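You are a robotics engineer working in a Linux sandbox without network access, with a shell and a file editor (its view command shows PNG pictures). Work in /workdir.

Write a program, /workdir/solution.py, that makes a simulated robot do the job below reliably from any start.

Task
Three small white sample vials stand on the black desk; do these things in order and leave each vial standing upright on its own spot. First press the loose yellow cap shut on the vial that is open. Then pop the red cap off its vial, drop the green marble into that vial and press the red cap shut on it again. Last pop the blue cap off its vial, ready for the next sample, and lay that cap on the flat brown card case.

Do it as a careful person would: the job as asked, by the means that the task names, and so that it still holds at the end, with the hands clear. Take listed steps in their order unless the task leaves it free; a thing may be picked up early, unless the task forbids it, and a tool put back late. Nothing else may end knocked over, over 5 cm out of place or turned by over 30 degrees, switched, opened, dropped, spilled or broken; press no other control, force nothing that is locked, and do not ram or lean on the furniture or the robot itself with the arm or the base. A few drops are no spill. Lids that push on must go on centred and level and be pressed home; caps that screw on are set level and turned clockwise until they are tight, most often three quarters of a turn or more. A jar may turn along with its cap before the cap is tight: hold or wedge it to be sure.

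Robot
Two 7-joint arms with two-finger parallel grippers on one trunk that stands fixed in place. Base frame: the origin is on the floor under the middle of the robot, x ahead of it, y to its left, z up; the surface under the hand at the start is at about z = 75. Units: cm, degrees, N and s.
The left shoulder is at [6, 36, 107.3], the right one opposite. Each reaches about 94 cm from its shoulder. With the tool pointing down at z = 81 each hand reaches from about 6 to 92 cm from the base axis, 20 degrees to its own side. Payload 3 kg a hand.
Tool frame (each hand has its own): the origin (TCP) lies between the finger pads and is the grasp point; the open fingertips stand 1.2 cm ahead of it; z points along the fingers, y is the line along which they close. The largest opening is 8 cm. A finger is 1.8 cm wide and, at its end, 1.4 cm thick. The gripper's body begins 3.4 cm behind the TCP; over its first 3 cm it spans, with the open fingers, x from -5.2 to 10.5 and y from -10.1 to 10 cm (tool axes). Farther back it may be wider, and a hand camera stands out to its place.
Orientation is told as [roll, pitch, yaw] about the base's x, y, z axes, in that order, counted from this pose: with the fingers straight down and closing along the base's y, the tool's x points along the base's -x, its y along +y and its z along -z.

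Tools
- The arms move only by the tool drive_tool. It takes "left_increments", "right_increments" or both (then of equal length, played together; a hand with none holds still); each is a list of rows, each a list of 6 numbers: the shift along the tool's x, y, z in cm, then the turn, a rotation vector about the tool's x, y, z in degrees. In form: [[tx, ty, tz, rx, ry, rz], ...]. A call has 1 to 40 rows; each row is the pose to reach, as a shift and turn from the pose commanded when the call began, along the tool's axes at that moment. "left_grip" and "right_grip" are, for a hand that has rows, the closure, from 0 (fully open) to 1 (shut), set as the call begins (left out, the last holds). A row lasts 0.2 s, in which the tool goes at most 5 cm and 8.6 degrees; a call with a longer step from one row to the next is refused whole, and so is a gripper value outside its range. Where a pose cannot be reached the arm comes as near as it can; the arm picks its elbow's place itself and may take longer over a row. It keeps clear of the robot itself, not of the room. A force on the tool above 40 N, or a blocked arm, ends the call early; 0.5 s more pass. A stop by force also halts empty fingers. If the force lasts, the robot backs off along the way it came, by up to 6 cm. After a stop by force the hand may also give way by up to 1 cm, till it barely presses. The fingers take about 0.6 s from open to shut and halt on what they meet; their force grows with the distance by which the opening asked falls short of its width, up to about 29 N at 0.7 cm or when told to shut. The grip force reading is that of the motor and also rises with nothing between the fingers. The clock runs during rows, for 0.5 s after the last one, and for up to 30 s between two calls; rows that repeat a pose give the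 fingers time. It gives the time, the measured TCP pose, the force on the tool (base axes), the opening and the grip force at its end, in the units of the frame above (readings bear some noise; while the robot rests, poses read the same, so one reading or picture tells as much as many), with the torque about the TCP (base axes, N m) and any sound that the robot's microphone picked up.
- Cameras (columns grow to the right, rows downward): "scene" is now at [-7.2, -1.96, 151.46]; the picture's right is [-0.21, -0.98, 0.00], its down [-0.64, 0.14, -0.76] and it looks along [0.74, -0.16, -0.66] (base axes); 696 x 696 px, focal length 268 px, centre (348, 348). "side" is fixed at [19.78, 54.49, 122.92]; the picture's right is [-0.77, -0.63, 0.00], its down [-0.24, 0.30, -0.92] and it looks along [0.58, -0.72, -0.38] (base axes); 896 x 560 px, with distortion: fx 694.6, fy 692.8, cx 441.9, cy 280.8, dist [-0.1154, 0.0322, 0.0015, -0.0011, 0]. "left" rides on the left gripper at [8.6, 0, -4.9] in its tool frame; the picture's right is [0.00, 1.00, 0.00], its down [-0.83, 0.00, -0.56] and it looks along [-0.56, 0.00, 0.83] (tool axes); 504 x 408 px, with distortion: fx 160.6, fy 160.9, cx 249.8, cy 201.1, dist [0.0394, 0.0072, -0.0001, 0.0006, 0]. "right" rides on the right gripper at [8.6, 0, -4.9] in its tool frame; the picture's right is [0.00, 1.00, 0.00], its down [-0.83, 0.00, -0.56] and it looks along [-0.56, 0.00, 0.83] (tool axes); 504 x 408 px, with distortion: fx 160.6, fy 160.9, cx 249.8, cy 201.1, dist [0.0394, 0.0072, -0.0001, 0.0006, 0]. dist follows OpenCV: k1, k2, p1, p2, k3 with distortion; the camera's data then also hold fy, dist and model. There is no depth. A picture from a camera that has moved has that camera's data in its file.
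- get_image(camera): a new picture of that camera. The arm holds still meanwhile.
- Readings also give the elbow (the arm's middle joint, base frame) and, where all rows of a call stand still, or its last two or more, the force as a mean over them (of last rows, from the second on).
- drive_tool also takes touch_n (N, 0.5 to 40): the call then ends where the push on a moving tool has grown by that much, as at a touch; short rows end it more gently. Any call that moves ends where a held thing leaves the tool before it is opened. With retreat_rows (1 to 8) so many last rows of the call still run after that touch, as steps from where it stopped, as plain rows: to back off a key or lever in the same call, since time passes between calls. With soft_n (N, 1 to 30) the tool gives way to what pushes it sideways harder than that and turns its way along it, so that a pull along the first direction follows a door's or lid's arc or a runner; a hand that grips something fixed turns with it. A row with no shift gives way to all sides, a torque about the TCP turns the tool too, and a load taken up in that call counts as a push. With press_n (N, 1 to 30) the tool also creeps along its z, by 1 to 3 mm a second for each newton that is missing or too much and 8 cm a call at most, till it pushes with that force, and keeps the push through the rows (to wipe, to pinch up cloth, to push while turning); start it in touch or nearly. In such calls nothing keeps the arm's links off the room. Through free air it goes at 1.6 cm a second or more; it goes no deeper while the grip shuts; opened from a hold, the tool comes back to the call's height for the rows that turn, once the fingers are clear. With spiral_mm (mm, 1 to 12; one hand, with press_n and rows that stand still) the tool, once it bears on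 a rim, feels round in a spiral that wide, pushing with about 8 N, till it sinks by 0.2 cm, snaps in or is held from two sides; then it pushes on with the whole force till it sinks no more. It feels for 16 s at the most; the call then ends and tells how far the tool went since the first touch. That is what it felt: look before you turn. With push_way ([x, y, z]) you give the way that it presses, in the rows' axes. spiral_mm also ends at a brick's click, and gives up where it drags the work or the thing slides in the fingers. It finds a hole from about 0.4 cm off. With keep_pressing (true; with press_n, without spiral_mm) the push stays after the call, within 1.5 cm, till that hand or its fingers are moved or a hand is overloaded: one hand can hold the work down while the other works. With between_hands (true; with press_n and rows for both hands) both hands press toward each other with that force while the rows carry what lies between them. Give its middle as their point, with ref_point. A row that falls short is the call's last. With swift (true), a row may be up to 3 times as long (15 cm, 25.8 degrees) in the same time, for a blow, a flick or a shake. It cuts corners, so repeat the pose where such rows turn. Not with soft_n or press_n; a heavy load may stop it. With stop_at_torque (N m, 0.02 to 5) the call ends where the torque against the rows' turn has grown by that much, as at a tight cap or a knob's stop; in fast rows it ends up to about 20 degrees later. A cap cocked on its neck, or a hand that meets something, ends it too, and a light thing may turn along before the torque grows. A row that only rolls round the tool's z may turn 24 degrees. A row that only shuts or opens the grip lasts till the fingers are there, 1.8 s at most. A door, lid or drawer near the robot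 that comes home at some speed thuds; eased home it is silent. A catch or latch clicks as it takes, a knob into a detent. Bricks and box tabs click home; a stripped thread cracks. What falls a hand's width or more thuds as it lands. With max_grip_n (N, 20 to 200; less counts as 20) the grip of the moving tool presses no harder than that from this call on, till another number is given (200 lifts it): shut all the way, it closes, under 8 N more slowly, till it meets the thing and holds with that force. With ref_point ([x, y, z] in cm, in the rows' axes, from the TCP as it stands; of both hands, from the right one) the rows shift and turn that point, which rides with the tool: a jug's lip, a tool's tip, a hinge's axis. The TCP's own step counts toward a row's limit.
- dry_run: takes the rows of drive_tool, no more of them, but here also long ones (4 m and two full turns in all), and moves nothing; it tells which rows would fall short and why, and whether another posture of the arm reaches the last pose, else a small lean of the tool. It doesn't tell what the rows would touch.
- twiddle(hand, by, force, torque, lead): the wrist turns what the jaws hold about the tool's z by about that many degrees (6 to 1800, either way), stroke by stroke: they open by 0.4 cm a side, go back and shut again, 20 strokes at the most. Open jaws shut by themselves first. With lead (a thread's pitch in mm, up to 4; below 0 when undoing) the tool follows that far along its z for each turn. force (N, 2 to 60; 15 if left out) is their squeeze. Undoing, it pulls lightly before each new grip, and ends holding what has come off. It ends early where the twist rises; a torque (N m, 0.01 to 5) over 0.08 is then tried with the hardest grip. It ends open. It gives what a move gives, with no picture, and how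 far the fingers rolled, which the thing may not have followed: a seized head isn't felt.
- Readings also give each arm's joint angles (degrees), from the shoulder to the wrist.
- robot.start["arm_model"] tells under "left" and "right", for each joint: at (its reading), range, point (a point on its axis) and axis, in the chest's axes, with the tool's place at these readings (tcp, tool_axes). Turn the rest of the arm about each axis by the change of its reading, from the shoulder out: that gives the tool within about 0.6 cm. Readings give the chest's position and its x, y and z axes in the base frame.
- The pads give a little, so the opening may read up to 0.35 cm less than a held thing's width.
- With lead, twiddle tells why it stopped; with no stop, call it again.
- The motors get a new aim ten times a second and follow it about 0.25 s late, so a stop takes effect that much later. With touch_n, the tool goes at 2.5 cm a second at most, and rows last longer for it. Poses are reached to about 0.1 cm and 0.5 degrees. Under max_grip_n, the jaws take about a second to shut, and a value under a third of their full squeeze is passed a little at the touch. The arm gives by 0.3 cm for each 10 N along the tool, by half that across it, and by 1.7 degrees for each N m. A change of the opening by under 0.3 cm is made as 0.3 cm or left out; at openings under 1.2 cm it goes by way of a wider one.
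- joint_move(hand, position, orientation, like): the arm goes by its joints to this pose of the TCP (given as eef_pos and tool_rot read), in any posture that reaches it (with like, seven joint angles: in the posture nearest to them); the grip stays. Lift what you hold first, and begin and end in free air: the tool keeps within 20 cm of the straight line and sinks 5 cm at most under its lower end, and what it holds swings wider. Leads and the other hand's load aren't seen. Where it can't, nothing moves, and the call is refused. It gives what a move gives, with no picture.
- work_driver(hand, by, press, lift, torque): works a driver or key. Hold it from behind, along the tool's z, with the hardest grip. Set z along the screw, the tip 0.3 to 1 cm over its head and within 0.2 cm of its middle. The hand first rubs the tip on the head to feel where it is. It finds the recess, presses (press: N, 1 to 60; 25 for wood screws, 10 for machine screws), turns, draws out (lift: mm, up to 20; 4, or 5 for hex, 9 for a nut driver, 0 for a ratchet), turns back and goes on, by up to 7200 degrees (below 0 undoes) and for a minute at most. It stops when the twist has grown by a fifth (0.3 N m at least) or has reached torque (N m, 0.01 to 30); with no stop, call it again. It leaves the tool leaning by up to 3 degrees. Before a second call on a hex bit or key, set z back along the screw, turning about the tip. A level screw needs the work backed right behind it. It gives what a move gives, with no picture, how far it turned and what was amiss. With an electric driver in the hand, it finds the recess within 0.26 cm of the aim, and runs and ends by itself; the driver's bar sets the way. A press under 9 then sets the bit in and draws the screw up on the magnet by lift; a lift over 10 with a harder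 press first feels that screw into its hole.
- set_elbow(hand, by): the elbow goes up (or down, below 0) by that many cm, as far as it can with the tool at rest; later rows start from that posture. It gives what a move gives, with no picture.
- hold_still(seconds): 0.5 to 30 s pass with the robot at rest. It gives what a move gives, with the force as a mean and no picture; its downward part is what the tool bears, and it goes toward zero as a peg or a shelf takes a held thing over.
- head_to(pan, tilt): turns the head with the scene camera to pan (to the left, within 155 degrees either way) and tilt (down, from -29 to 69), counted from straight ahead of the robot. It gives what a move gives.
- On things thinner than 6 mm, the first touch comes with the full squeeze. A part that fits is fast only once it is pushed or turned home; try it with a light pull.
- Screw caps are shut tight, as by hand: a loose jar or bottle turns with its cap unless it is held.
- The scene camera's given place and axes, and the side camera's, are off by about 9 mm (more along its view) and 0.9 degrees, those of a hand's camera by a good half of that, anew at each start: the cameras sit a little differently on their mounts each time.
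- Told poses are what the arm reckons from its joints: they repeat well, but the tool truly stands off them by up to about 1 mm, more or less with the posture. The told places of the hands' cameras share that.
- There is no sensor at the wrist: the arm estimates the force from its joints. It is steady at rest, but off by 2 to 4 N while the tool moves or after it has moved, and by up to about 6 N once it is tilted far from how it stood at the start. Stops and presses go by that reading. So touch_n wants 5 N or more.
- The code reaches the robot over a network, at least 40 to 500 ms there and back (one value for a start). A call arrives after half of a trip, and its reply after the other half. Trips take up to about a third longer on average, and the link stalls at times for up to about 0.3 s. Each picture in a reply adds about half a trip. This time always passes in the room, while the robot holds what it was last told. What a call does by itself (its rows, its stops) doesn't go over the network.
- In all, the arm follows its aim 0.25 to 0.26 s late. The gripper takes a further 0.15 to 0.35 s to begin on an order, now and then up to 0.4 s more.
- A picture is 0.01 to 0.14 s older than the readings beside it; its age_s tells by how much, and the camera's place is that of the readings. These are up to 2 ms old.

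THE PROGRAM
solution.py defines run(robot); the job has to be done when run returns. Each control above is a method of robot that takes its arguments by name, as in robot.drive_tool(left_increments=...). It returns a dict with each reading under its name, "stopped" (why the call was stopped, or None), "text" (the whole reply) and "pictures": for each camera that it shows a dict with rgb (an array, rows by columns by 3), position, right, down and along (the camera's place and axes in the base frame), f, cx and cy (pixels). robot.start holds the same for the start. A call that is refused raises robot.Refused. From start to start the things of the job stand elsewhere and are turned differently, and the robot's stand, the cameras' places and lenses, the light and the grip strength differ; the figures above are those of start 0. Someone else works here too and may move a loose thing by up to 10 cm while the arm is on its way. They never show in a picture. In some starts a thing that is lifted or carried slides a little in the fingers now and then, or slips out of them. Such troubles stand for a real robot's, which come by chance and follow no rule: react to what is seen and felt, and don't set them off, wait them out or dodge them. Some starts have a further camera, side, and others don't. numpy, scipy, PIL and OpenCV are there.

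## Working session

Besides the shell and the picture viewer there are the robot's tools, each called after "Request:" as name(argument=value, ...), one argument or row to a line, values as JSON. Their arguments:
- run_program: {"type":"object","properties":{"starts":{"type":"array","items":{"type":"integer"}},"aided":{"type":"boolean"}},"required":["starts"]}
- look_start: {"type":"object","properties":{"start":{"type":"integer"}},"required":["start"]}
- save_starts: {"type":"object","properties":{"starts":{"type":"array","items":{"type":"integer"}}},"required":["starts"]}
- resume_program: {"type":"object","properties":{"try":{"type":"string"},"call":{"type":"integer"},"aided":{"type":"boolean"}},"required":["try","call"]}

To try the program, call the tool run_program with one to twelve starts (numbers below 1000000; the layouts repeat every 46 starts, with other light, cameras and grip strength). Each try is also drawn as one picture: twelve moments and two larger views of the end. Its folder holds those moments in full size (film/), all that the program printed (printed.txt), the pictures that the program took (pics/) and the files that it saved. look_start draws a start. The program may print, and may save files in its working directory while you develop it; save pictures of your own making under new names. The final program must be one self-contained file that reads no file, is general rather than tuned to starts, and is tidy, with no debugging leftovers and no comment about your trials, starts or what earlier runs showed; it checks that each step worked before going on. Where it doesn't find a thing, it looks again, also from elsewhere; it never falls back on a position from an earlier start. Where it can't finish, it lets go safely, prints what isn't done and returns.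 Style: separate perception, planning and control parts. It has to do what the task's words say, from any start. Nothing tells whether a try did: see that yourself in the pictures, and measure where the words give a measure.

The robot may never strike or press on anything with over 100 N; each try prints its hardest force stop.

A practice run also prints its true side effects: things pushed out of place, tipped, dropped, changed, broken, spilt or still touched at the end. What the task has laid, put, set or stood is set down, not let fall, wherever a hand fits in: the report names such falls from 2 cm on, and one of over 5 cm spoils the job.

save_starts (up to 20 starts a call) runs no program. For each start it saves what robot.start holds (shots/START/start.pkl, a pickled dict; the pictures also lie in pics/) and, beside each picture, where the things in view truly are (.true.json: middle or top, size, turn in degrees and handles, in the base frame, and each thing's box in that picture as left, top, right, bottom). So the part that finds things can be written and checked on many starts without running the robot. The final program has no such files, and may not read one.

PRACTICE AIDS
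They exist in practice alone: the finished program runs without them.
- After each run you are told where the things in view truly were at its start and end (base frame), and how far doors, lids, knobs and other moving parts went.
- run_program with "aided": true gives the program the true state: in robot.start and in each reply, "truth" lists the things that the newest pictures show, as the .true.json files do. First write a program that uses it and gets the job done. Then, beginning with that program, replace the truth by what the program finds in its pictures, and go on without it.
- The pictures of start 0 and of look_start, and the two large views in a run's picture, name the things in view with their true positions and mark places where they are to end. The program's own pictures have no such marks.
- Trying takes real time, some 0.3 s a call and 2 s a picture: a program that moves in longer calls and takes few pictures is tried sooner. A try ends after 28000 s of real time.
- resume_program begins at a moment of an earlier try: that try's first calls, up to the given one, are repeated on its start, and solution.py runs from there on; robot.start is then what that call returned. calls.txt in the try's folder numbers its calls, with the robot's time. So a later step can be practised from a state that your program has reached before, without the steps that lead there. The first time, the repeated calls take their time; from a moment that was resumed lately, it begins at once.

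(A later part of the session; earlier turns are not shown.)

View /workdir/v/end.png

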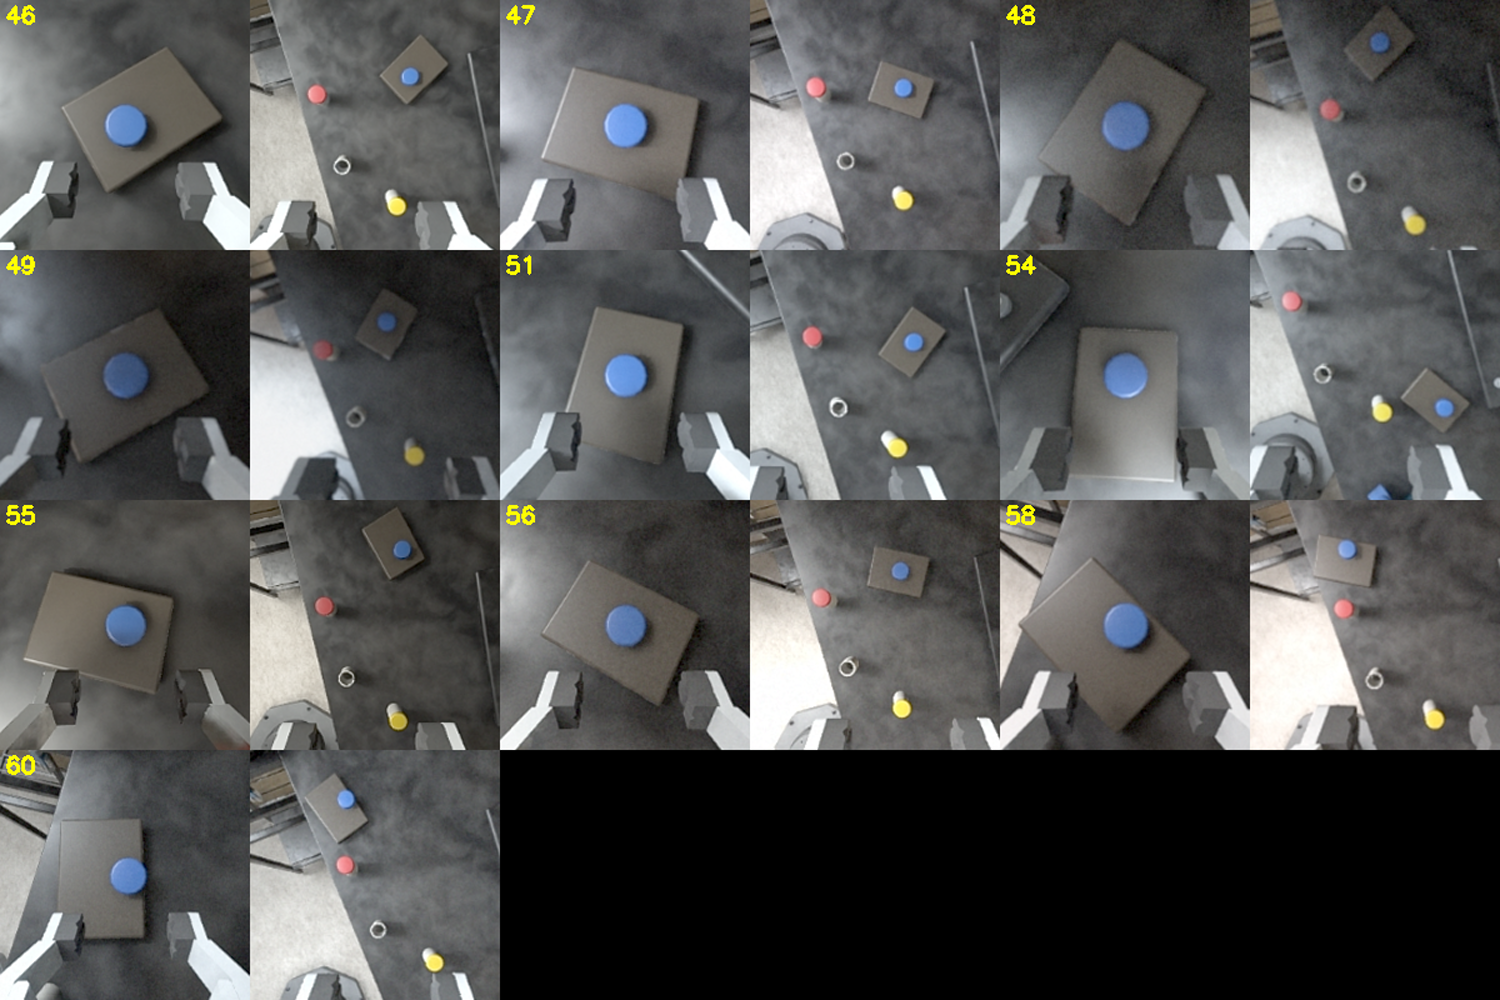

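Request:
run_program(
  starts=[30,31,32,33,34,35,36,37,38,39],
)

```text
start 30: the program ran to its end; ended at 445 s after 245 calls; force stops 0; side effects: none; picture: runs/021_start30/film.png
truly, at the start (base frame, cm): sample vial middle [62.9, -4.9, 77.0], turned -135.0 degrees; sample vial middle [71.4, 13.4, 77.0], turned -135.0 degrees; marble middle [76.8, 13.9, 75.8], turned 153.0 degrees; sample top [71.4, 13.4, 75.4], turned -135.0 degrees; sample vial middle [64.0, 5.3, 77.0], turned -135.0 degrees; card case middle [77.9, 0.0, 75.6], turned -179.0 degrees; monitor middle [85.2, -18.1, 98.2], turned -137.0 degrees; tablet wake button middle [45.6, -30.9, 94.9], slid to -0.0 (shut 0.0, open 0.3); tablet middle [46.6, -23.3, 85.1], turned -121.0 degrees; monitor power button middle [74.5, -19.8, 76.5], slid to -0.0 (shut 0.0, open 0.3); sample vial lid middle [71.4, -4.9, 75.4], turned -135.0 degrees; sample vial lid middle [64.0, 5.3, 79.5], turned -135.0 degrees; skate helmet middle [85.9, 43.5, 81.7], turned -135.0 degrees; sample vial lid middle [71.4, 13.4, 79.5], turned -135.0 degrees; spiky ball middle [80.8, 61.7, 78.2], turned -135.0 degrees
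truly, at the end (base frame, cm): sample vial middle [62.8, -5.0, 77.0], turned -135.0 degrees; sample vial middle [71.5, 13.6, 77.0], turned -137.0 degrees; marble middle [71.5, 13.6, 76.2], turned 118.0 degrees; sample top [71.5, 13.6, 75.4], turned -137.0 degrees; sample vial middle [64.0, 5.3, 77.0], turned -135.0 degrees; card case middle [78.0, 0.0, 75.6], turned -179.0 degrees; tablet wake button middle [45.6, -30.9, 94.9], slid to -0.0 (shut 0.0, open 0.3); tablet middle [46.6, -23.3, 85.1], turned -121.0 degrees; monitor middle [85.2, -18.1, 98.2], turned -137.0 degrees; sample vial lid middle [62.8, -5.0, 79.5], turned -151.0 degrees; sample vial lid middle [71.5, 13.6, 79.5], turned -140.0 degrees
truly, parts that move: tablet wake button slides from 0 (shut) to 3 (open) mm: -0 at the start, -0 to -0 on the way, -0 at the end; monitor power button slides from 0 (shut) to 3 (open) mm: -0 at the start, -0 to -0 on the way, -0 at the end; computer backup button slides from 0 (shut) to 3 (open) mm: -0 at the start, -0 to -0 on the way, -0 at the end
The job is done.

start 31: the program ran to its end; ended at 446 s after 267 calls; force stops 0; side effects: none; picture: runs/021_start31/film.png
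truly, at the start (base frame, cm): sample vial middle [59.4, -15.5, 77.0], turned -135.0 degrees; sample vial middle [67.9, 2.8, 77.0], turned -135.0 degrees; marble middle [64.8, -7.1, 75.8], turned 179.0 degrees; sample top [67.9, 2.8, 75.4], turned -135.0 degrees; sample vial middle [60.5, -5.3, 77.0], turned -135.0 degrees; card case middle [85.0, 5.2, 75.6], turned -9.0 degrees; monitor middle [81.6, -28.7, 98.2], turned -137.0 degrees; tablet wake button middle [42.1, -41.5, 94.9], slid to -0.0 (shut 0.0, open 0.3); sample vial lid middle [67.9, 2.8, 79.5], turned -135.0 degrees; tablet middle [43.0, -33.9, 85.1], turned -121.0 degrees; skate helmet middle [82.4, 32.9, 81.7], turned -135.0 degrees; sample vial lid middle [60.5, -5.3, 79.5], turned -135.0 degrees; monitor power button middle [71.0, -30.4, 76.5], slid to -0.0 (shut 0.0, open 0.3); sample vial lid middle [67.9, -15.5, 75.4], turned -135.0 degrees; spiky ball middle [77.3, 51.1, 78.2], turned -135.0 degrees; old phone middle [87.0, 31.8, 133.6], turned -120.0 degrees
truly, at the end (base frame, cm): sample vial middle [59.3, -15.7, 77.0], turned -135.0 degrees; sample vial middle [67.7, 2.8, 77.0], turned -141.0 degrees; marble middle [67.7, 2.8, 76.2], turned -154.0 degrees; sample top [67.7, 2.8, 75.4], turned -141.0 degrees; sample vial middle [60.5, -5.3, 77.0], turned -134.0 degrees; card case middle [84.9, 5.3, 75.6], turned -9.0 degrees; tablet wake button middle [42.1, -41.5, 94.9], slid to -0.0 (shut 0.0, open 0.3); tablet middle [43.0, -33.9, 85.1], turned -121.0 degrees; sample vial lid middle [59.3, -15.7, 79.5], turned -168.0 degrees; monitor middle [81.6, -28.7, 98.2], turned -137.0 degrees; monitor power button middle [71.0, -30.4, 76.5], slid to -0.0 (shut 0.0, open 0.3)
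truly, parts that move: tablet wake button slides from 0 (shut) to 3 (open) mm: -0 at the start, -0 to -0 on the way, -0 at the end; monitor power button slides from 0 (shut) to 3 (open) mm: -0 at the start, -0 to -0 on the way, -0 at the end; computer backup button slides from 0 (shut) to 3 (open) mm: -0 at the start, -0 to -0 on the way, -0 at the end; computer power button slides from 0 (shut) to 3 (open) mm: -0 at the start, -0 to -0 on the way, -0 at the end
The job is done.

start 32: the program ran to its end; ended at 643 s after 410 calls; force stops 0; side effects: sample/cap on the floor; picture: runs/021_start32/film.png
truly, at the start (base frame, cm): sample vial middle [59.4, -8.5, 77.0], turned -135.0 degrees; sample vial middle [67.9, 9.9, 77.0], turned -135.0 degrees; marble middle [68.2, -3.7, 75.8], turned -138.0 degrees; sample top [67.9, 9.9, 75.4], turned -135.0 degrees; sample vial middle [60.5, 1.8, 77.0], turned -135.0 degrees; card case middle [86.5, 14.3, 75.6], turned -130.0 degrees; tablet wake button middle [42.1, -34.4, 94.9], slid to -0.0 (shut 0.0, open 0.3); tablet middle [43.0, -26.8, 85.1], turned -121.0 degrees; monitor middle [81.6, -21.6, 98.2], turned -137.0 degrees; monitor power button middle [71.0, -23.4, 76.5], slid to -0.0 (shut 0.0, open 0.3); sample vial lid middle [60.5, 1.8, 79.5], turned -135.0 degrees; sample vial lid middle [67.9, -8.5, 75.4], turned -135.0 degrees; sample vial lid middle [67.9, 9.9, 79.5], turned -135.0 degrees; skate helmet middle [82.4, 40.0, 81.7], turned -135.0 degrees; old phone middle [87.0, 38.9, 133.6], turned -120.0 degrees
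truly, at the end (base frame, cm): sample vial middle [59.3, -8.5, 77.0], turned -135.0 degrees; sample vial middle [67.7, 9.7, 77.0], turned -135.0 degrees; marble middle [67.7, 9.7, 76.2], turned -137.0 degrees; sample top [67.7, 9.7, 75.4], turned -135.0 degrees; sample vial middle [60.5, 1.8, 77.0], turned -135.0 degrees; card case middle [86.5, 14.3, 75.6], turned -130.0 degrees; tablet wake button middle [42.1, -34.4, 94.9], slid to -0.0 (shut 0.0, open 0.3); tablet middle [43.0, -26.8, 85.1], turned -121.0 degrees; monitor middle [81.6, -21.6, 98.2], turned -137.0 degrees; sample vial lid middle [59.3, -8.5, 79.5], turned -151.0 degrees; monitor power button middle [71.0, -23.4, 76.5], slid to -0.0 (shut 0.0, open 0.3); sample vial lid middle [60.5, 1.8, 79.5], turned -135.0 degrees
truly, parts that move: tablet wake button slides from 0 (shut) to 3 (open) mm: -0 at the start, -0 to -0 on the way, -0 at the end; monitor power button slides from 0 (shut) to 3 (open) mm: -0 at the start, -0 to -0 on the way, -0 at the end; computer backup button slides from 0 (shut) to 3 (open) mm: -0 at the start, -0 to -0 on the way, -0 at the end; computer power button slides from 0 (shut) to 3 (open) mm: -0 at the start, -0 to -0 on the way, -0 at the end
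Setback: a move was cut short (stopped in row 3 (right hand): the held thing left the tool; the commanded pose is now the measured one).
Setback: the red cap did not snap shut.
Setback: the red cap did not snap shut.
Setback: the red cap did not snap shut.
Setback: the red cap did not snap shut.
Setback: the red cap did not snap shut.
Setback: the red cap did not snap shut.
Setback: a move was cut short (stopped in row 5 (right hand): the held thing left the tool; the commanded pose is now the measured one).
Not done: press the red cap shut; pop the blue cap off; lay the blue cap on the card case; see that the vials stand upright.

start 33: the program ran to its end; ended at 387 s after 247 calls; force stops 0; side effects: none; picture: runs/021_start33/film.png
truly, at the start (base frame, cm): sample vial middle [66.5, -8.5, 77.0], turned -135.0 degrees; sample vial middle [75.0, 9.9, 77.0], turned -135.0 degrees; marble middle [88.1, 21.4, 75.8], turned -41.0 degrees; sample top [75.0, 9.9, 75.4], turned -135.0 degrees; sample vial middle [67.5, 1.8, 77.0], turned -135.0 degrees; card case middle [80.7, -2.2, 75.6], turned -151.0 degrees; monitor middle [88.7, -21.6, 98.2], turned -137.0 degrees; tablet wake button middle [49.2, -34.4, 94.9], slid to -0.0 (shut 0.0, open 0.3); tablet middle [50.1, -26.8, 85.1], turned -121.0 degrees; sample vial lid middle [67.5, 1.8, 79.5], turned -135.0 degrees; monitor power button middle [78.0, -23.4, 76.5], slid to -0.0 (shut 0.0, open 0.3); sample vial lid middle [75.0, -8.5, 75.4], turned -135.0 degrees; sample vial lid middle [75.0, 9.9, 79.5], turned -135.0 degrees; skate helmet middle [89.4, 40.0, 81.7], turned -135.0 degrees
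truly, at the end (base frame, cm): sample vial middle [66.4, -8.5, 77.0], turned -135.0 degrees; sample vial middle [75.0, 9.9, 77.0], turned -133.0 degrees; marble middle [75.0, 9.9, 76.2], turned -51.0 degrees; sample top [75.0, 9.9, 75.4], turned -133.0 degrees; sample vial middle [67.6, 1.8, 77.0], turned -135.0 degrees; card case middle [80.8, -2.4, 75.6], turned -153.0 degrees; tablet wake button middle [49.2, -34.4, 94.9], slid to -0.0 (shut 0.0, open 0.3); tablet middle [50.1, -26.8, 85.1], turned -121.0 degrees; sample vial lid middle [66.4, -8.5, 79.5], turned -168.0 degrees
truly, parts that move: tablet wake button slides from 0 (shut) to 3 (open) mm: -0 at the start, -0 to -0 on the way, -0 at the end; monitor power button slides from 0 (shut) to 3 (open) mm: -0 at the start, -0 to -0 on the way, -0 at the end; computer backup button slides from 0 (shut) to 3 (open) mm: -0 at the start, -0 to -0 on the way, -0 at the end; computer power button slides from 0 (shut) to 3 (open) mm: -0 at the start, -0 to -0 on the way, -0 at the end
The job is done.

start 34: the program ran to its end; ended at 383 s after 233 calls; force stops 0; side effects: none; picture: runs/021_start34/film.png
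truly, at the start (base frame, cm): sample vial middle [59.4, -15.5, 77.0], turned -135.0 degrees; sample vial middle [67.9, 2.8, 77.0], turned -135.0 degrees; marble middle [79.8, -5.5, 75.8], turned -98.0 degrees; sample top [67.9, 2.8, 75.4], turned -135.0 degrees; sample vial middle [60.5, -5.3, 77.0], turned -135.0 degrees; card case middle [64.2, -23.3, 75.6], turned 48.0 degrees; tablet wake button middle [42.1, -41.5, 94.9], slid to -0.0 (shut 0.0, open 0.3); tablet middle [43.0, -33.9, 85.1], turned -121.0 degrees; monitor middle [81.6, -28.7, 98.2], turned -137.0 degrees; sample vial lid middle [67.9, 2.8, 79.5], turned -135.0 degrees; monitor power button middle [71.0, -30.4, 76.5], slid to -0.0 (shut 0.0, open 0.3); sample vial lid middle [60.5, -5.3, 79.5], turned -135.0 degrees; sample vial lid middle [67.9, -15.5, 75.4], turned -135.0 degrees; skate helmet middle [82.4, 32.9, 81.7], turned -135.0 degrees; old phone middle [87.0, 31.8, 133.6], turned -120.0 degrees
truly, at the end (base frame, cm): sample vial middle [59.5, -15.6, 77.0], turned -136.0 degrees; sample vial middle [67.8, 2.9, 77.0], turned -138.0 degrees; marble middle [67.8, 2.9, 76.2], turned -59.0 degrees; sample top [67.8, 2.9, 75.4], turned -138.0 degrees; sample vial middle [60.4, -5.3, 77.0], turned -135.0 degrees; card case middle [64.2, -23.3, 75.6], turned 48.0 degrees; tablet wake button middle [42.1, -41.5, 94.9], slid to -0.0 (shut 0.0, open 0.3); tablet middle [43.0, -33.9, 85.1], turned -121.0 degrees; sample vial lid middle [59.5, -15.6, 79.5], turned -168.0 degrees; monitor middle [81.6, -28.7, 98.2], turned -137.0 degrees; sample vial lid middle [64.1, -23.6, 76.6], turned 15.0 degrees; monitor power button middle [71.0, -30.4, 76.5], slid to -0.0 (shut 0.0, open 0.3)
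truly, parts that move: tablet wake button slides from 0 (shut) to 3 (open) mm: -0 at the start, -0 to -0 on the way, -0 at the end; monitor power button slides from 0 (shut) to 3 (open) mm: -0 at the start, -0 to -0 on the way, -0 at the end; computer backup button slides from 0 (shut) to 3 (open) mm: -0 at the start, -0 to -0 on the way, -0 at the end; computer power button slides from 0 (shut) to 3 (open) mm: -0 at the start, -0 to -0 on the way, -0 at the end
The job is done.

start 35: the program ran to its end; ended at 91 s after 59 calls; force stops 0; side effects: none; picture: runs/021_start35/film.png
truly, at the start (base frame, cm): sample vial middle [53.0, 36.0, 77.0], turned -90.0 degrees; sample vial middle [46.0, 55.0, 77.0], turned -90.0 degrees; marble middle [62.7, 70.0, 75.8], turned -175.0 degrees; sample top [46.0, 55.0, 75.4], turned -90.0 degrees; sample vial middle [46.5, 44.0, 77.0], turned -90.0 degrees; card case middle [49.3, 67.9, 75.6], turned -142.0 degrees; tablet wake button middle [59.1, 5.4, 94.9], slid to -0.0 (shut 0.0, open 0.3); sample vial lid middle [46.0, 55.0, 79.5], turned -90.0 degrees; sample vial lid middle [46.5, 44.0, 79.5], turned -90.0 degrees; tablet middle [54.4, 11.5, 85.1], turned -76.0 degrees; sample vial lid middle [59.0, 42.0, 75.4], turned -90.0 degrees; monitor middle [78.0, 42.4, 98.2], turned -92.0 degrees; skate helmet middle [35.0, 86.5, 81.7], turned -90.0 degrees; computer backup button middle [72.0, 78.8, 92.2], slid to -0.0 (shut 0.0, open 0.3); monitor power button middle [71.7, 33.6, 76.5], slid to -0.0 (shut 0.0, open 0.3)
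truly, at the end (base frame, cm): sample vial middle [53.0, 36.0, 77.0], turned -91.0 degrees; sample vial middle [46.0, 55.0, 77.0], turned -90.0 degrees; marble middle [62.7, 70.0, 75.8], turned -175.0 degrees; sample top [46.0, 55.0, 75.4], turned -90.0 degrees; sample vial middle [46.5, 44.0, 77.0], turned -90.0 degrees; card case middle [49.3, 67.9, 75.6], turned -142.0 degrees; sample vial lid middle [53.0, 36.0, 79.5], turned -108.0 degrees; sample vial lid middle [46.5, 44.0, 79.5], turned -90.0 degrees; tablet wake button middle [59.1, 5.4, 94.9], slid to -0.0 (shut 0.0, open 0.3); tablet middle [54.4, 11.5, 85.1], turned -76.0 degrees; monitor middle [78.0, 42.4, 98.2], turned -92.0 degrees; sample vial lid middle [46.0, 55.0, 79.5], turned -90.0 degrees; monitor power button middle [71.7, 33.6, 76.5], slid to -0.0 (shut 0.0, open 0.3)
truly, parts that move: tablet wake button slides from 0 (shut) to 3 (open) mm: -0 at the start, -0 to -0 on the way, -0 at the end; computer backup button slides from 0 (shut) to 3 (open) mm: -0 at the start, -0 to -0 on the way, -0 at the end; monitor power button slides from 0 (shut) to 3 (open) mm: -0 at the start, -0 to -0 on the way, -0 at the end; computer power button slides from 0 (shut) to 3 (open) mm: -0 at the start, -0 to -0 on the way, -0 at the end
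A view is left out: no way to move the right hand.
A view is left out: no way to move the right hand.
A view is left out: no way to move the right hand.
A view is left out: no way to move the right hand.
Setback: no way to get both hands to the red vial.
Setback: no way to get both hands to the red vial.
Setback: no way to get both hands to the red vial.
Setback: no way to get both hands to the red vial.
Setback: no way to get both hands to the red vial.
Setback: no way to get both hands to the red vial.
Not done: pop the red cap off; drop the marble into the red cap's vial; press the red cap shut; pop the blue cap off; lay the blue cap on the card case; see that the vials stand upright.

start 36: the program ran to its end; ended at 490 s after 268 calls; force stops 0; side effects: none; picture: runs/021_start36/film.png
truly, at the start (base frame, cm): sample vial middle [62.9, -19.1, 77.0], turned -135.0 degrees; sample vial middle [71.4, -0.7, 77.0], turned -135.0 degrees; marble middle [68.7, -5.4, 75.8], turned -2.0 degrees; sample top [71.4, -0.7, 75.4], turned -135.0 degrees; sample vial middle [64.0, -8.8, 77.0], turned -135.0 degrees; card case middle [79.7, -9.2, 75.6], turned -106.0 degrees; tablet wake button middle [45.6, -45.0, 94.9], slid to -0.0 (shut 0.0, open 0.3); tablet middle [46.6, -37.4, 85.1], turned -121.0 degrees; sample vial lid middle [71.4, -0.7, 79.5], turned -135.0 degrees; skate helmet middle [85.9, 29.4, 81.7], turned -135.0 degrees; sample vial lid middle [64.0, -8.8, 79.5], turned -135.0 degrees; old phone middle [90.5, 28.3, 133.6], turned -120.0 degrees; spiky ball middle [80.8, 47.6, 78.2], turned -135.0 degrees; monitor middle [85.2, -32.2, 98.2], turned -137.0 degrees; monitor power button middle [74.5, -34.0, 76.5], slid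 to -0.0 (shut 0.0, open 0.3); sample vial lid middle [71.4, -19.1, 75.4], turned -135.0 degrees
truly, at the end (base frame, cm): sample vial middle [62.8, -19.0, 77.0], turned -136.0 degrees; sample vial middle [71.5, -0.6, 77.0], turned -134.0 degrees; marble middle [71.5, -0.7, 76.2], turned -17.0 degrees; sample top [71.5, -0.6, 75.4], turned -134.0 degrees; sample vial middle [64.1, -8.8, 77.0], turned -135.0 degrees; card case middle [79.7, -9.2, 75.6], turned -106.0 degrees; tablet wake button middle [45.6, -45.0, 94.9], slid to -0.0 (shut 0.0, open 0.3); tablet middle [46.6, -37.4, 85.1], turned -121.0 degrees; sample vial lid middle [62.8, -19.0, 79.5], turned -153.0 degrees; monitor middle [85.2, -32.2, 98.2], turned -137.0 degrees; monitor power button middle [74.5, -34.0, 76.5], slid to -0.0 (shut 0.0, open 0.3)
truly, parts that move: tablet wake button slides from 0 (shut) to 3 (open) mm: -0 at the start, -0 to -0 on the way, -0 at the end; monitor power button slides from 0 (shut) to 3 (open) mm: -0 at the start, -0 to -0 on the way, -0 at the end; computer backup button slides from 0 (shut) to 3 (open) mm: -0 at the start, -0 to -0 on the way, -0 at the end; computer power button slides from 0 (shut) to 3 (open) mm: -0 at the start, -0 to -0 on the way, -0 at the end
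Setback: a move was cut short (stopped in row 2 (right hand): the held thing left the tool; the commanded pose is now the measured one).
Setback: a move was cut short (stopped in row 2 (right hand): the held thing left the tool; the commanded pose is now the measured one).
The job is done.

start 37: the program ran to its end; ended at 480 s after 277 calls; force stops 0; side effects: none; picture: runs/021_start37/film.png
truly, at the start (base frame, cm): sample vial middle [70.0, -12.0, 77.0], turned -135.0 degrees; sample vial middle [78.5, 6.4, 77.0], turned -135.0 degrees; marble middle [81.0, 12.5, 75.8], turned -95.0 degrees; sample top [78.5, 6.4, 75.4], turned -135.0 degrees; sample vial middle [71.1, -1.8, 77.0], turned -135.0 degrees; card case middle [93.6, 7.9, 75.6], turned 29.0 degrees; tablet wake button middle [52.7, -38.0, 94.9], slid to -0.0 (shut 0.0, open 0.3); tablet middle [53.6, -30.3, 85.1], turned -121.0 degrees; monitor middle [92.2, -25.2, 98.2], turned -137.0 degrees; sample vial lid middle [71.1, -1.8, 79.5], turned -135.0 degrees
truly, at the end (base frame, cm): sample vial middle [69.9, -12.1, 77.0], turned -135.0 degrees; sample vial middle [78.6, 6.6, 77.0], turned -131.0 degrees; marble middle [78.6, 6.6, 76.2], turned -93.0 degrees; sample top [78.6, 6.6, 75.4], turned -131.0 degrees; sample vial middle [71.0, -1.8, 77.0], turned -135.0 degrees; card case middle [93.6, 7.9, 75.6], turned 29.0 degrees; tablet wake button middle [52.7, -38.0, 94.9], slid to -0.0 (shut 0.0, open 0.3); tablet middle [53.6, -30.3, 85.1], turned -121.0 degrees; sample vial lid middle [69.9, -12.1, 79.5], turned -168.0 degrees
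truly, parts that move: tablet wake button slides from 0 (shut) to 3 (open) mm: -0 at the start, -0 to -0 on the way, -0 at the end; computer backup button slides from 0 (shut) to 3 (open) mm: -0 at the start, -0 to -0 on the way, -0 at the end; monitor power button slides from 0 (shut) to 3 (open) mm: -0 at the start, -0 to -0 on the way, -0 at the end; computer power button slides from 0 (shut) to 3 (open) mm: -0 at the start, -0 to -0 on the way, -0 at the end
The job is done.

start 38: the program ran to its end; ended at 476 s after 269 calls; force stops 0; side effects: none; picture: runs/021_start38/film.png
truly, at the start (base frame, cm): sample vial middle [59.4, -15.5, 77.0], turned -135.0 degrees; sample vial middle [67.9, 2.8, 77.0], turned -135.0 degrees; marble middle [68.7, -10.1, 75.8], turned 144.0 degrees; sample top [67.9, 2.8, 75.4], turned -135.0 degrees; sample vial middle [60.5, -5.3, 77.0], turned -135.0 degrees; card case middle [79.6, -5.1, 75.6], turned -1.0 degrees; tablet wake button middle [42.1, -41.5, 94.9], slid to -0.0 (shut 0.0, open 0.3); tablet middle [43.0, -33.9, 85.1], turned -121.0 degrees; sample vial lid middle [67.9, 2.8, 79.5], turned -135.0 degrees; sample vial lid middle [60.5, -5.3, 79.5], turned -135.0 degrees; monitor middle [81.6, -28.7, 98.2], turned -137.0 degrees; sample vial lid middle [67.9, -15.5, 75.4], turned -135.0 degrees; skate helmet middle [82.4, 32.9, 81.7], turned -135.0 degrees; monitor power button middle [71.0, -30.4, 76.5], slid to -0.0 (shut 0.0, open 0.3)
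truly, at the end (base frame, cm): sample vial middle [59.5, -15.6, 77.0], turned -135.0 degrees; sample vial middle [68.0, 2.9, 77.0], turned -135.0 degrees; marble middle [67.9, 2.9, 76.2], turned 155.0 degrees; sample top [68.0, 2.9, 75.4], turned -135.0 degrees; sample vial middle [60.5, -5.3, 77.0], turned -135.0 degrees; card case middle [79.6, -4.9, 75.6], turned -2.0 degrees; tablet wake button middle [42.1, -41.5, 94.9], slid to -0.0 (shut 0.0, open 0.3); tablet middle [43.0, -33.9, 85.1], turned -121.0 degrees; sample vial lid middle [59.5, -15.6, 79.5], turned -166.0 degrees; monitor middle [81.6, -28.7, 98.2], turned -137.0 degrees; monitor power button middle [71.0, -30.4, 76.5], slid to -0.0 (shut 0.0, open 0.3)
truly, parts that move: tablet wake button slides from 0 (shut) to 3 (open) mm: -0 at the start, -0 to -0 on the way, -0 at the end; monitor power button slides from 0 (shut) to 3 (open) mm: -0 at the start, -0 to -0 on the way, -0 at the end; computer backup button slides from 0 (shut) to 3 (open) mm: -0 at the start, -0 to -0 on the way, -0 at the end
Setback: a move was cut short (stopped in row 10 (right hand): the held thing left the tool; the commanded pose is now the measured one).
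Setback: the blue cap has slipped.
Setback: a move was cut short (stopped in row 8 (left hand): the held thing left the tool; the commanded pose is now the measured one).
The job is done.

start 39: the program ran to its end; ended at 95 s after 59 calls; force stops 0; side effects: none; picture: runs/021_start39/film.png
truly, at the start (base frame, cm): sample vial middle [48.0, 31.0, 77.0], turned -90.0 degrees; sample vial middle [41.0, 50.0, 77.0], turned -90.0 degrees; marble middle [38.2, 57.7, 75.8], turned 96.0 degrees; sample top [41.0, 50.0, 75.4], turned -90.0 degrees; sample vial middle [41.5, 39.0, 77.0], turned -90.0 degrees; card case middle [48.6, 52.9, 75.6], turned -25.0 degrees; tablet wake button middle [54.1, 0.4, 94.9], slid to -0.0 (shut 0.0, open 0.3); tablet middle [49.4, 6.5, 85.1], turned -76.0 degrees; sample vial lid middle [41.0, 50.0, 79.5], turned -90.0 degrees; sample vial lid middle [41.5, 39.0, 79.5], turned -90.0 degrees; monitor middle [73.0, 37.4, 98.2], turned -92.0 degrees; sample vial lid middle [54.0, 37.0, 75.4], turned -90.0 degrees; computer backup button middle [67.0, 73.8, 92.2], slid to -0.0 (shut 0.0, open 0.3); monitor power button middle [66.7, 28.6, 76.5], slid to -0.0 (shut 0.0, open 0.3); computer power button middle [63.0, 84.8, 92.3], slid to -0.0 (shut 0.0, open 0.3); skate helmet middle [30.0, 81.5, 81.7], turned -90.0 degrees
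truly, at the end (base frame, cm): sample vial middle [47.9, 31.0, 77.0], turned -90.0 degrees; sample vial middle [41.0, 50.0, 77.0], turned -90.0 degrees; marble middle [38.2, 57.7, 75.8], turned 96.0 degrees; sample top [41.0, 50.0, 75.4], turned -90.0 degrees; sample vial middle [41.5, 39.0, 77.0], turned -90.0 degrees; card case middle [48.6, 52.9, 75.6], turned -25.0 degrees; sample vial lid middle [47.9, 31.0, 79.5], turned -62.0 degrees; monitor middle [73.0, 37.4, 98.2], turned -92.0 degrees; sample vial lid middle [41.5, 39.0, 79.5], turned -90.0 degrees; tablet wake button middle [54.1, 0.4, 94.9], slid to -0.0 (shut 0.0, open 0.3); sample vial lid middle [41.0, 50.0, 79.5], turned -90.0 degrees; tablet middle [49.4, 6.5, 85.1], turned -76.0 degrees; monitor power button middle [66.7, 28.6, 76.5], slid to -0.0 (shut 0.0, open 0.3)
truly, parts that move: tablet wake button slides from 0 (shut) to 3 (open) mm: -0 at the start, -0 to -0 on the way, -0 at the end; computer backup button slides from 0 (shut) to 3 (open) mm: -0 at the start, -0 to -0 on the way, -0 at the end; monitor power button slides from 0 (shut) to 3 (open) mm: -0 at the start, -0 to -0 on the way, -0 at the end; computer power button slides from 0 (shut) to 3 (open) mm: -0 at the start, -0 to -0 on the way, -0 at the end
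A view is left out: no way to move the right hand.
A view is left out: no way to move the right hand.
A view is left out: no way to move the right hand.
A view is left out: no way to move the right hand.
Setback: no way to get both hands to the red vial.
Setback: no way to get both hands to the red vial.
Setback: no way to get both hands to the red vial.
Setback: no way to get both hands to the red vial.
Setback: no way to get both hands to the red vial.
Setback: no way to get both hands to the red vial.
Not done: pop the red cap off; drop the marble into the red cap's vial; press the red cap shut; pop the blue cap off; lay the blue cap on the card case; see that the vials stand upright.
```

```bash
cd /workdir; ls runs/021_start32/pics | grep png | tr '\n' ' '; cat sheet.py; python endcheck.py '021_start3[0134678]'
```

```text
000_left.png 000_right.png 000_scene.png 000_side.png 008_left.png 012_left.png 016_left.png 024_left.png 031_right.png 035_right.png 039_right.png 043_right.png 047_right.png 056_right.png 068_left.png 070_left.png 073_left.png 078_left.png 081_left.png 096_left.png 107_right.png 110_right.png 112_right.png 117_left.png 119_left.png 121_left.png 141_right.png 154_left.png 156_left.png 158_left.png 166_left.png 170_left.png 174_left.png 182_left.png 184_left.png 186_left.png 191_left.png 194_left.png 215_left.png 221_left.png 232_right.png 235_right.png 237_right.png 241_right.png 244_right.png 268_right.png 275_right.png 285_left.png 287_left.png 289_left.png 293_left.png 297_left.png 318_left.png 324_left.png 326_left.png 328_left.png 330_left.png 335_left.png 338_left.png 357_left.png 363_left.png 374_right.png 376_right.png 378_right.png 383_right.png 386_right.png 408_right.png 415_right.png 417_right.png 419_right.png 421_right.png 428_right.png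 431_right.png 453_right.png import sys, cv2, numpy as np, glob, os
# sheet.py out cols scale files... (hand pics cropped if CROP=x0,y0,x1,y1)
out,cols,s=sys.argv[1],int(sys.argv[2]),float(sys.argv[3]); ims=[]
for f in sys.argv[4:]:
    im=cv2.imread(f)
    if os.environ.get('CROP'): x0,y0,x1,y1=map(int,os.environ['CROP'].split(',')); im=im[y0:y1,x0:x1]
    im=cv2.resize(im,None,fx=s,fy=s,interpolation=cv2.INTER_CUBIC if s>1 else cv2.INTER_AREA)
    g=float(os.environ.get('GAMMA',1)); im=(255*(im/255.)**g).astype(np.uint8)
    if ims: im=cv2.resize(im,ims[0].shape[1::-1])
    cv2.putText(im,os.path.basename(f)[:-4],(3,14),0,.5,(0,255,255)); ims.append(im)
while len(ims)%cols: ims.append(ims[0]*0)
cv2.imwrite(out,np.vstack([np.hstack(ims[i:i+cols]) for i in range(0,len(ims),cols)]))
021_start30 blue cap on card at [0.1 0. ] (card half 3.25, 4.5) merits 0.98 1.00 red [71.3 13.2] 0.93 yellow [62.7 -5.2] 0.85
021_start31 blue cap on card at [-0.5  0.1] (card half 3.25, 4.5) merits 0.90 0.99 red [67.9  2.8] 0.99 yellow [ 59.4 -16. ] 0.94
021_start33 blue cap on card at [ 0.1 -0.2] (card half 3.25, 4.5) merits 0.99 1.00 red [75.   9.6] 0.99 yellow [66.5 -8.6] 0.69
021_start34 blue cap on card at [-0.3  0. ] (card half 3.25, 4.5) merits 0.99 1.00 red [67.6  2. ] 0.92 yellow [ 59.4 -16.1] 0.93
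021_start36 blue cap on card at [ 0.  -0.2] (card half 3.25, 4.5) merits 0.96 1.00 red [71.6 -0.6] 0.94 yellow [ 62.9 -19.3] 0.91
021_start37 blue cap on card at [-0.9  2.7] (card half 3.25, 4.5) merits 0.97 0.69 red [78.9  6.8] 0.98 yellow [ 69.8 -12. ] 0.95
021_start38 blue cap on card at [-0.4  0. ] (card half 3.25, 4.5) merits 0.99 0.96 red [68.   2.8] 0.98 yellow [ 59.5 -15.8] 0.94
```

View /workdir/runs/021_start35/film.png

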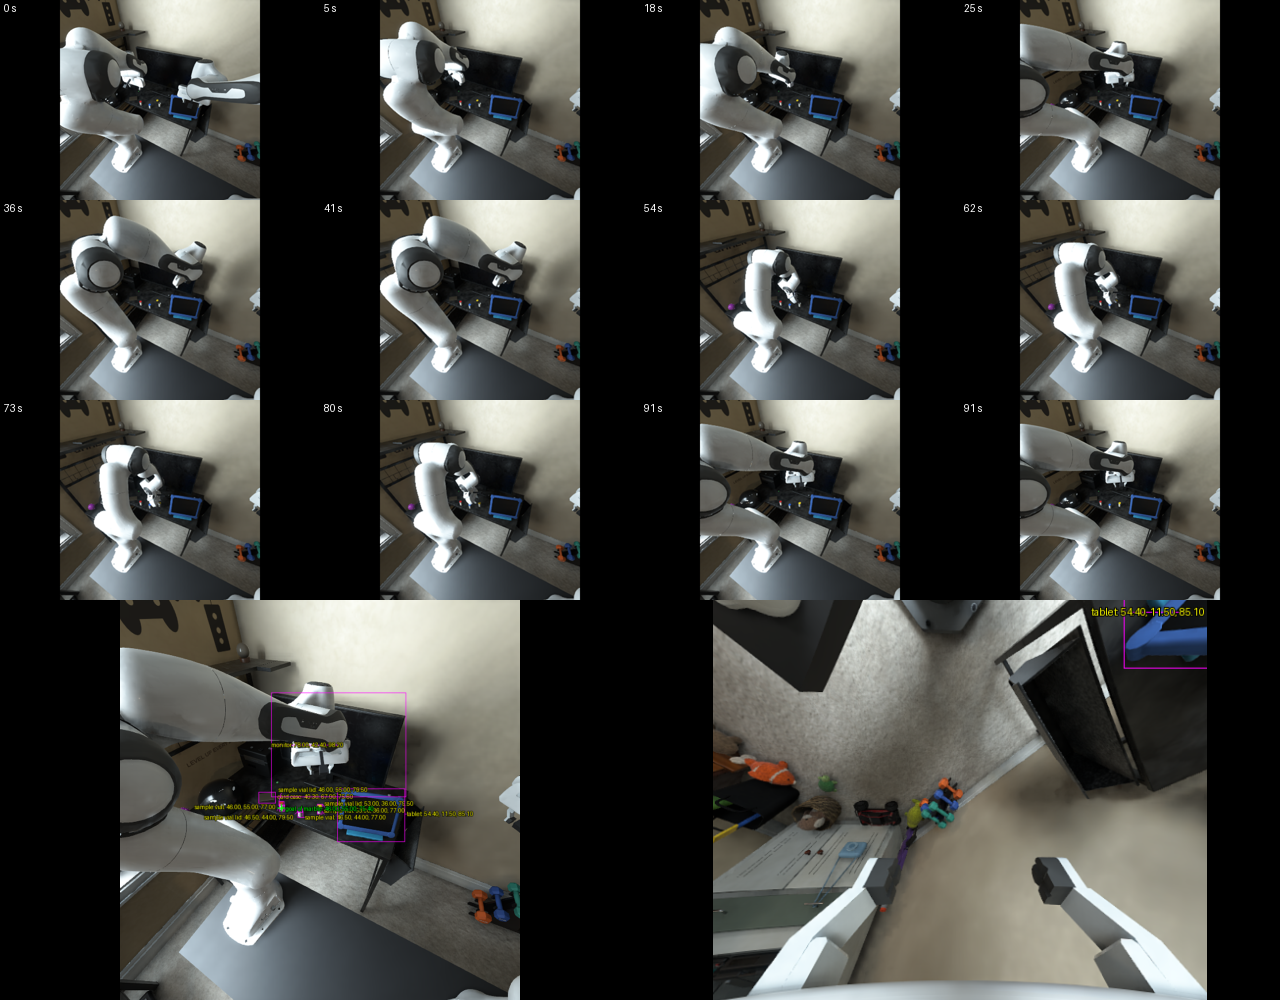

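Request:
save_starts(
  starts=[30,31,32,33,34,35,36,37,38,39],
)

```text
shots/30: start.pkl, pics/000_scene.true.json, pics/000_right.true.json, pics/000_left.true.json, pics/000_side.true.json
shots/31: start.pkl, pics/000_scene.true.json, pics/000_right.true.json, pics/000_left.true.json, pics/000_side.true.json
shots/32: start.pkl, pics/000_scene.true.json, pics/000_right.true.json, pics/000_left.true.json, pics/000_side.true.json
shots/33: start.pkl, pics/000_scene.true.json, pics/000_right.true.json, pics/000_left.true.json, pics/000_side.true.json
shots/34: start.pkl, pics/000_scene.true.json, pics/000_right.true.json, pics/000_left.true.json, pics/000_side.true.json
shots/35: start.pkl, pics/000_scene.true.json, pics/000_right.true.json, pics/000_left.true.json, pics/000_side.true.json
shots/36: start.pkl, pics/000_scene.true.json, pics/000_right.true.json, pics/000_left.true.json, pics/000_side.true.json
shots/37: start.pkl, pics/000_scene.true.json, pics/000_right.true.json, pics/000_left.true.json, pics/000_side.true.json
shots/38: start.pkl, pics/000_scene.true.json, pics/000_right.true.json, pics/000_left.true.json, pics/000_side.true.json
shots/39: start.pkl, pics/000_scene.true.json, pics/000_right.true.json, pics/000_left.true.json, pics/000_side.true.json
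```

```bash
cd /workdir; ls; wc -l src/*
```

```text
__pycache__
base.py
build.sh
cr.py
cr2.py
crop.py
dat.py
devx.py
e1.py
e10.py
e11.py
e12.py
e13.py
e14.py
e15.py
e2.py
e3.py
e4.py
e5.py
e6.py
e7.py
e8.py
e9.py
ed.py
endcheck.py
forces.py
geo.py
gi.py
lk.py
mock.py
mocks.sh
mon.py
mon2.py
mon3.py
mon4.py
mon5.py
mon6.py
moved.py
orth.py
ov.py
pics
pv.py
replay.py
runs
sheet.py
shots
sol_stub.py
solution.py
src
src_bak1
src_bak2
src_bak3
src_bak4
src_bak5
srch.py
srch2.py
start0
t12.py
t13.py
t14.py
t15.py
t16.py
t_body.py
t_far.py
tab.py
tm2.py
tmap.py
v
why.py
why2.py
   49 src/faults.py
   40 src/p0_head.py
  218 src/p1_body.py
  176 src/p2_percept.py
   94 src/p2_scene.py
   53 src/p2_stub.py
  306 src/p2_vision.py
  409 src/p3_plan.py
  144 src/p4_control.py
  346 src/p5_task.py
   68 src/trace.py
 1903 total
```

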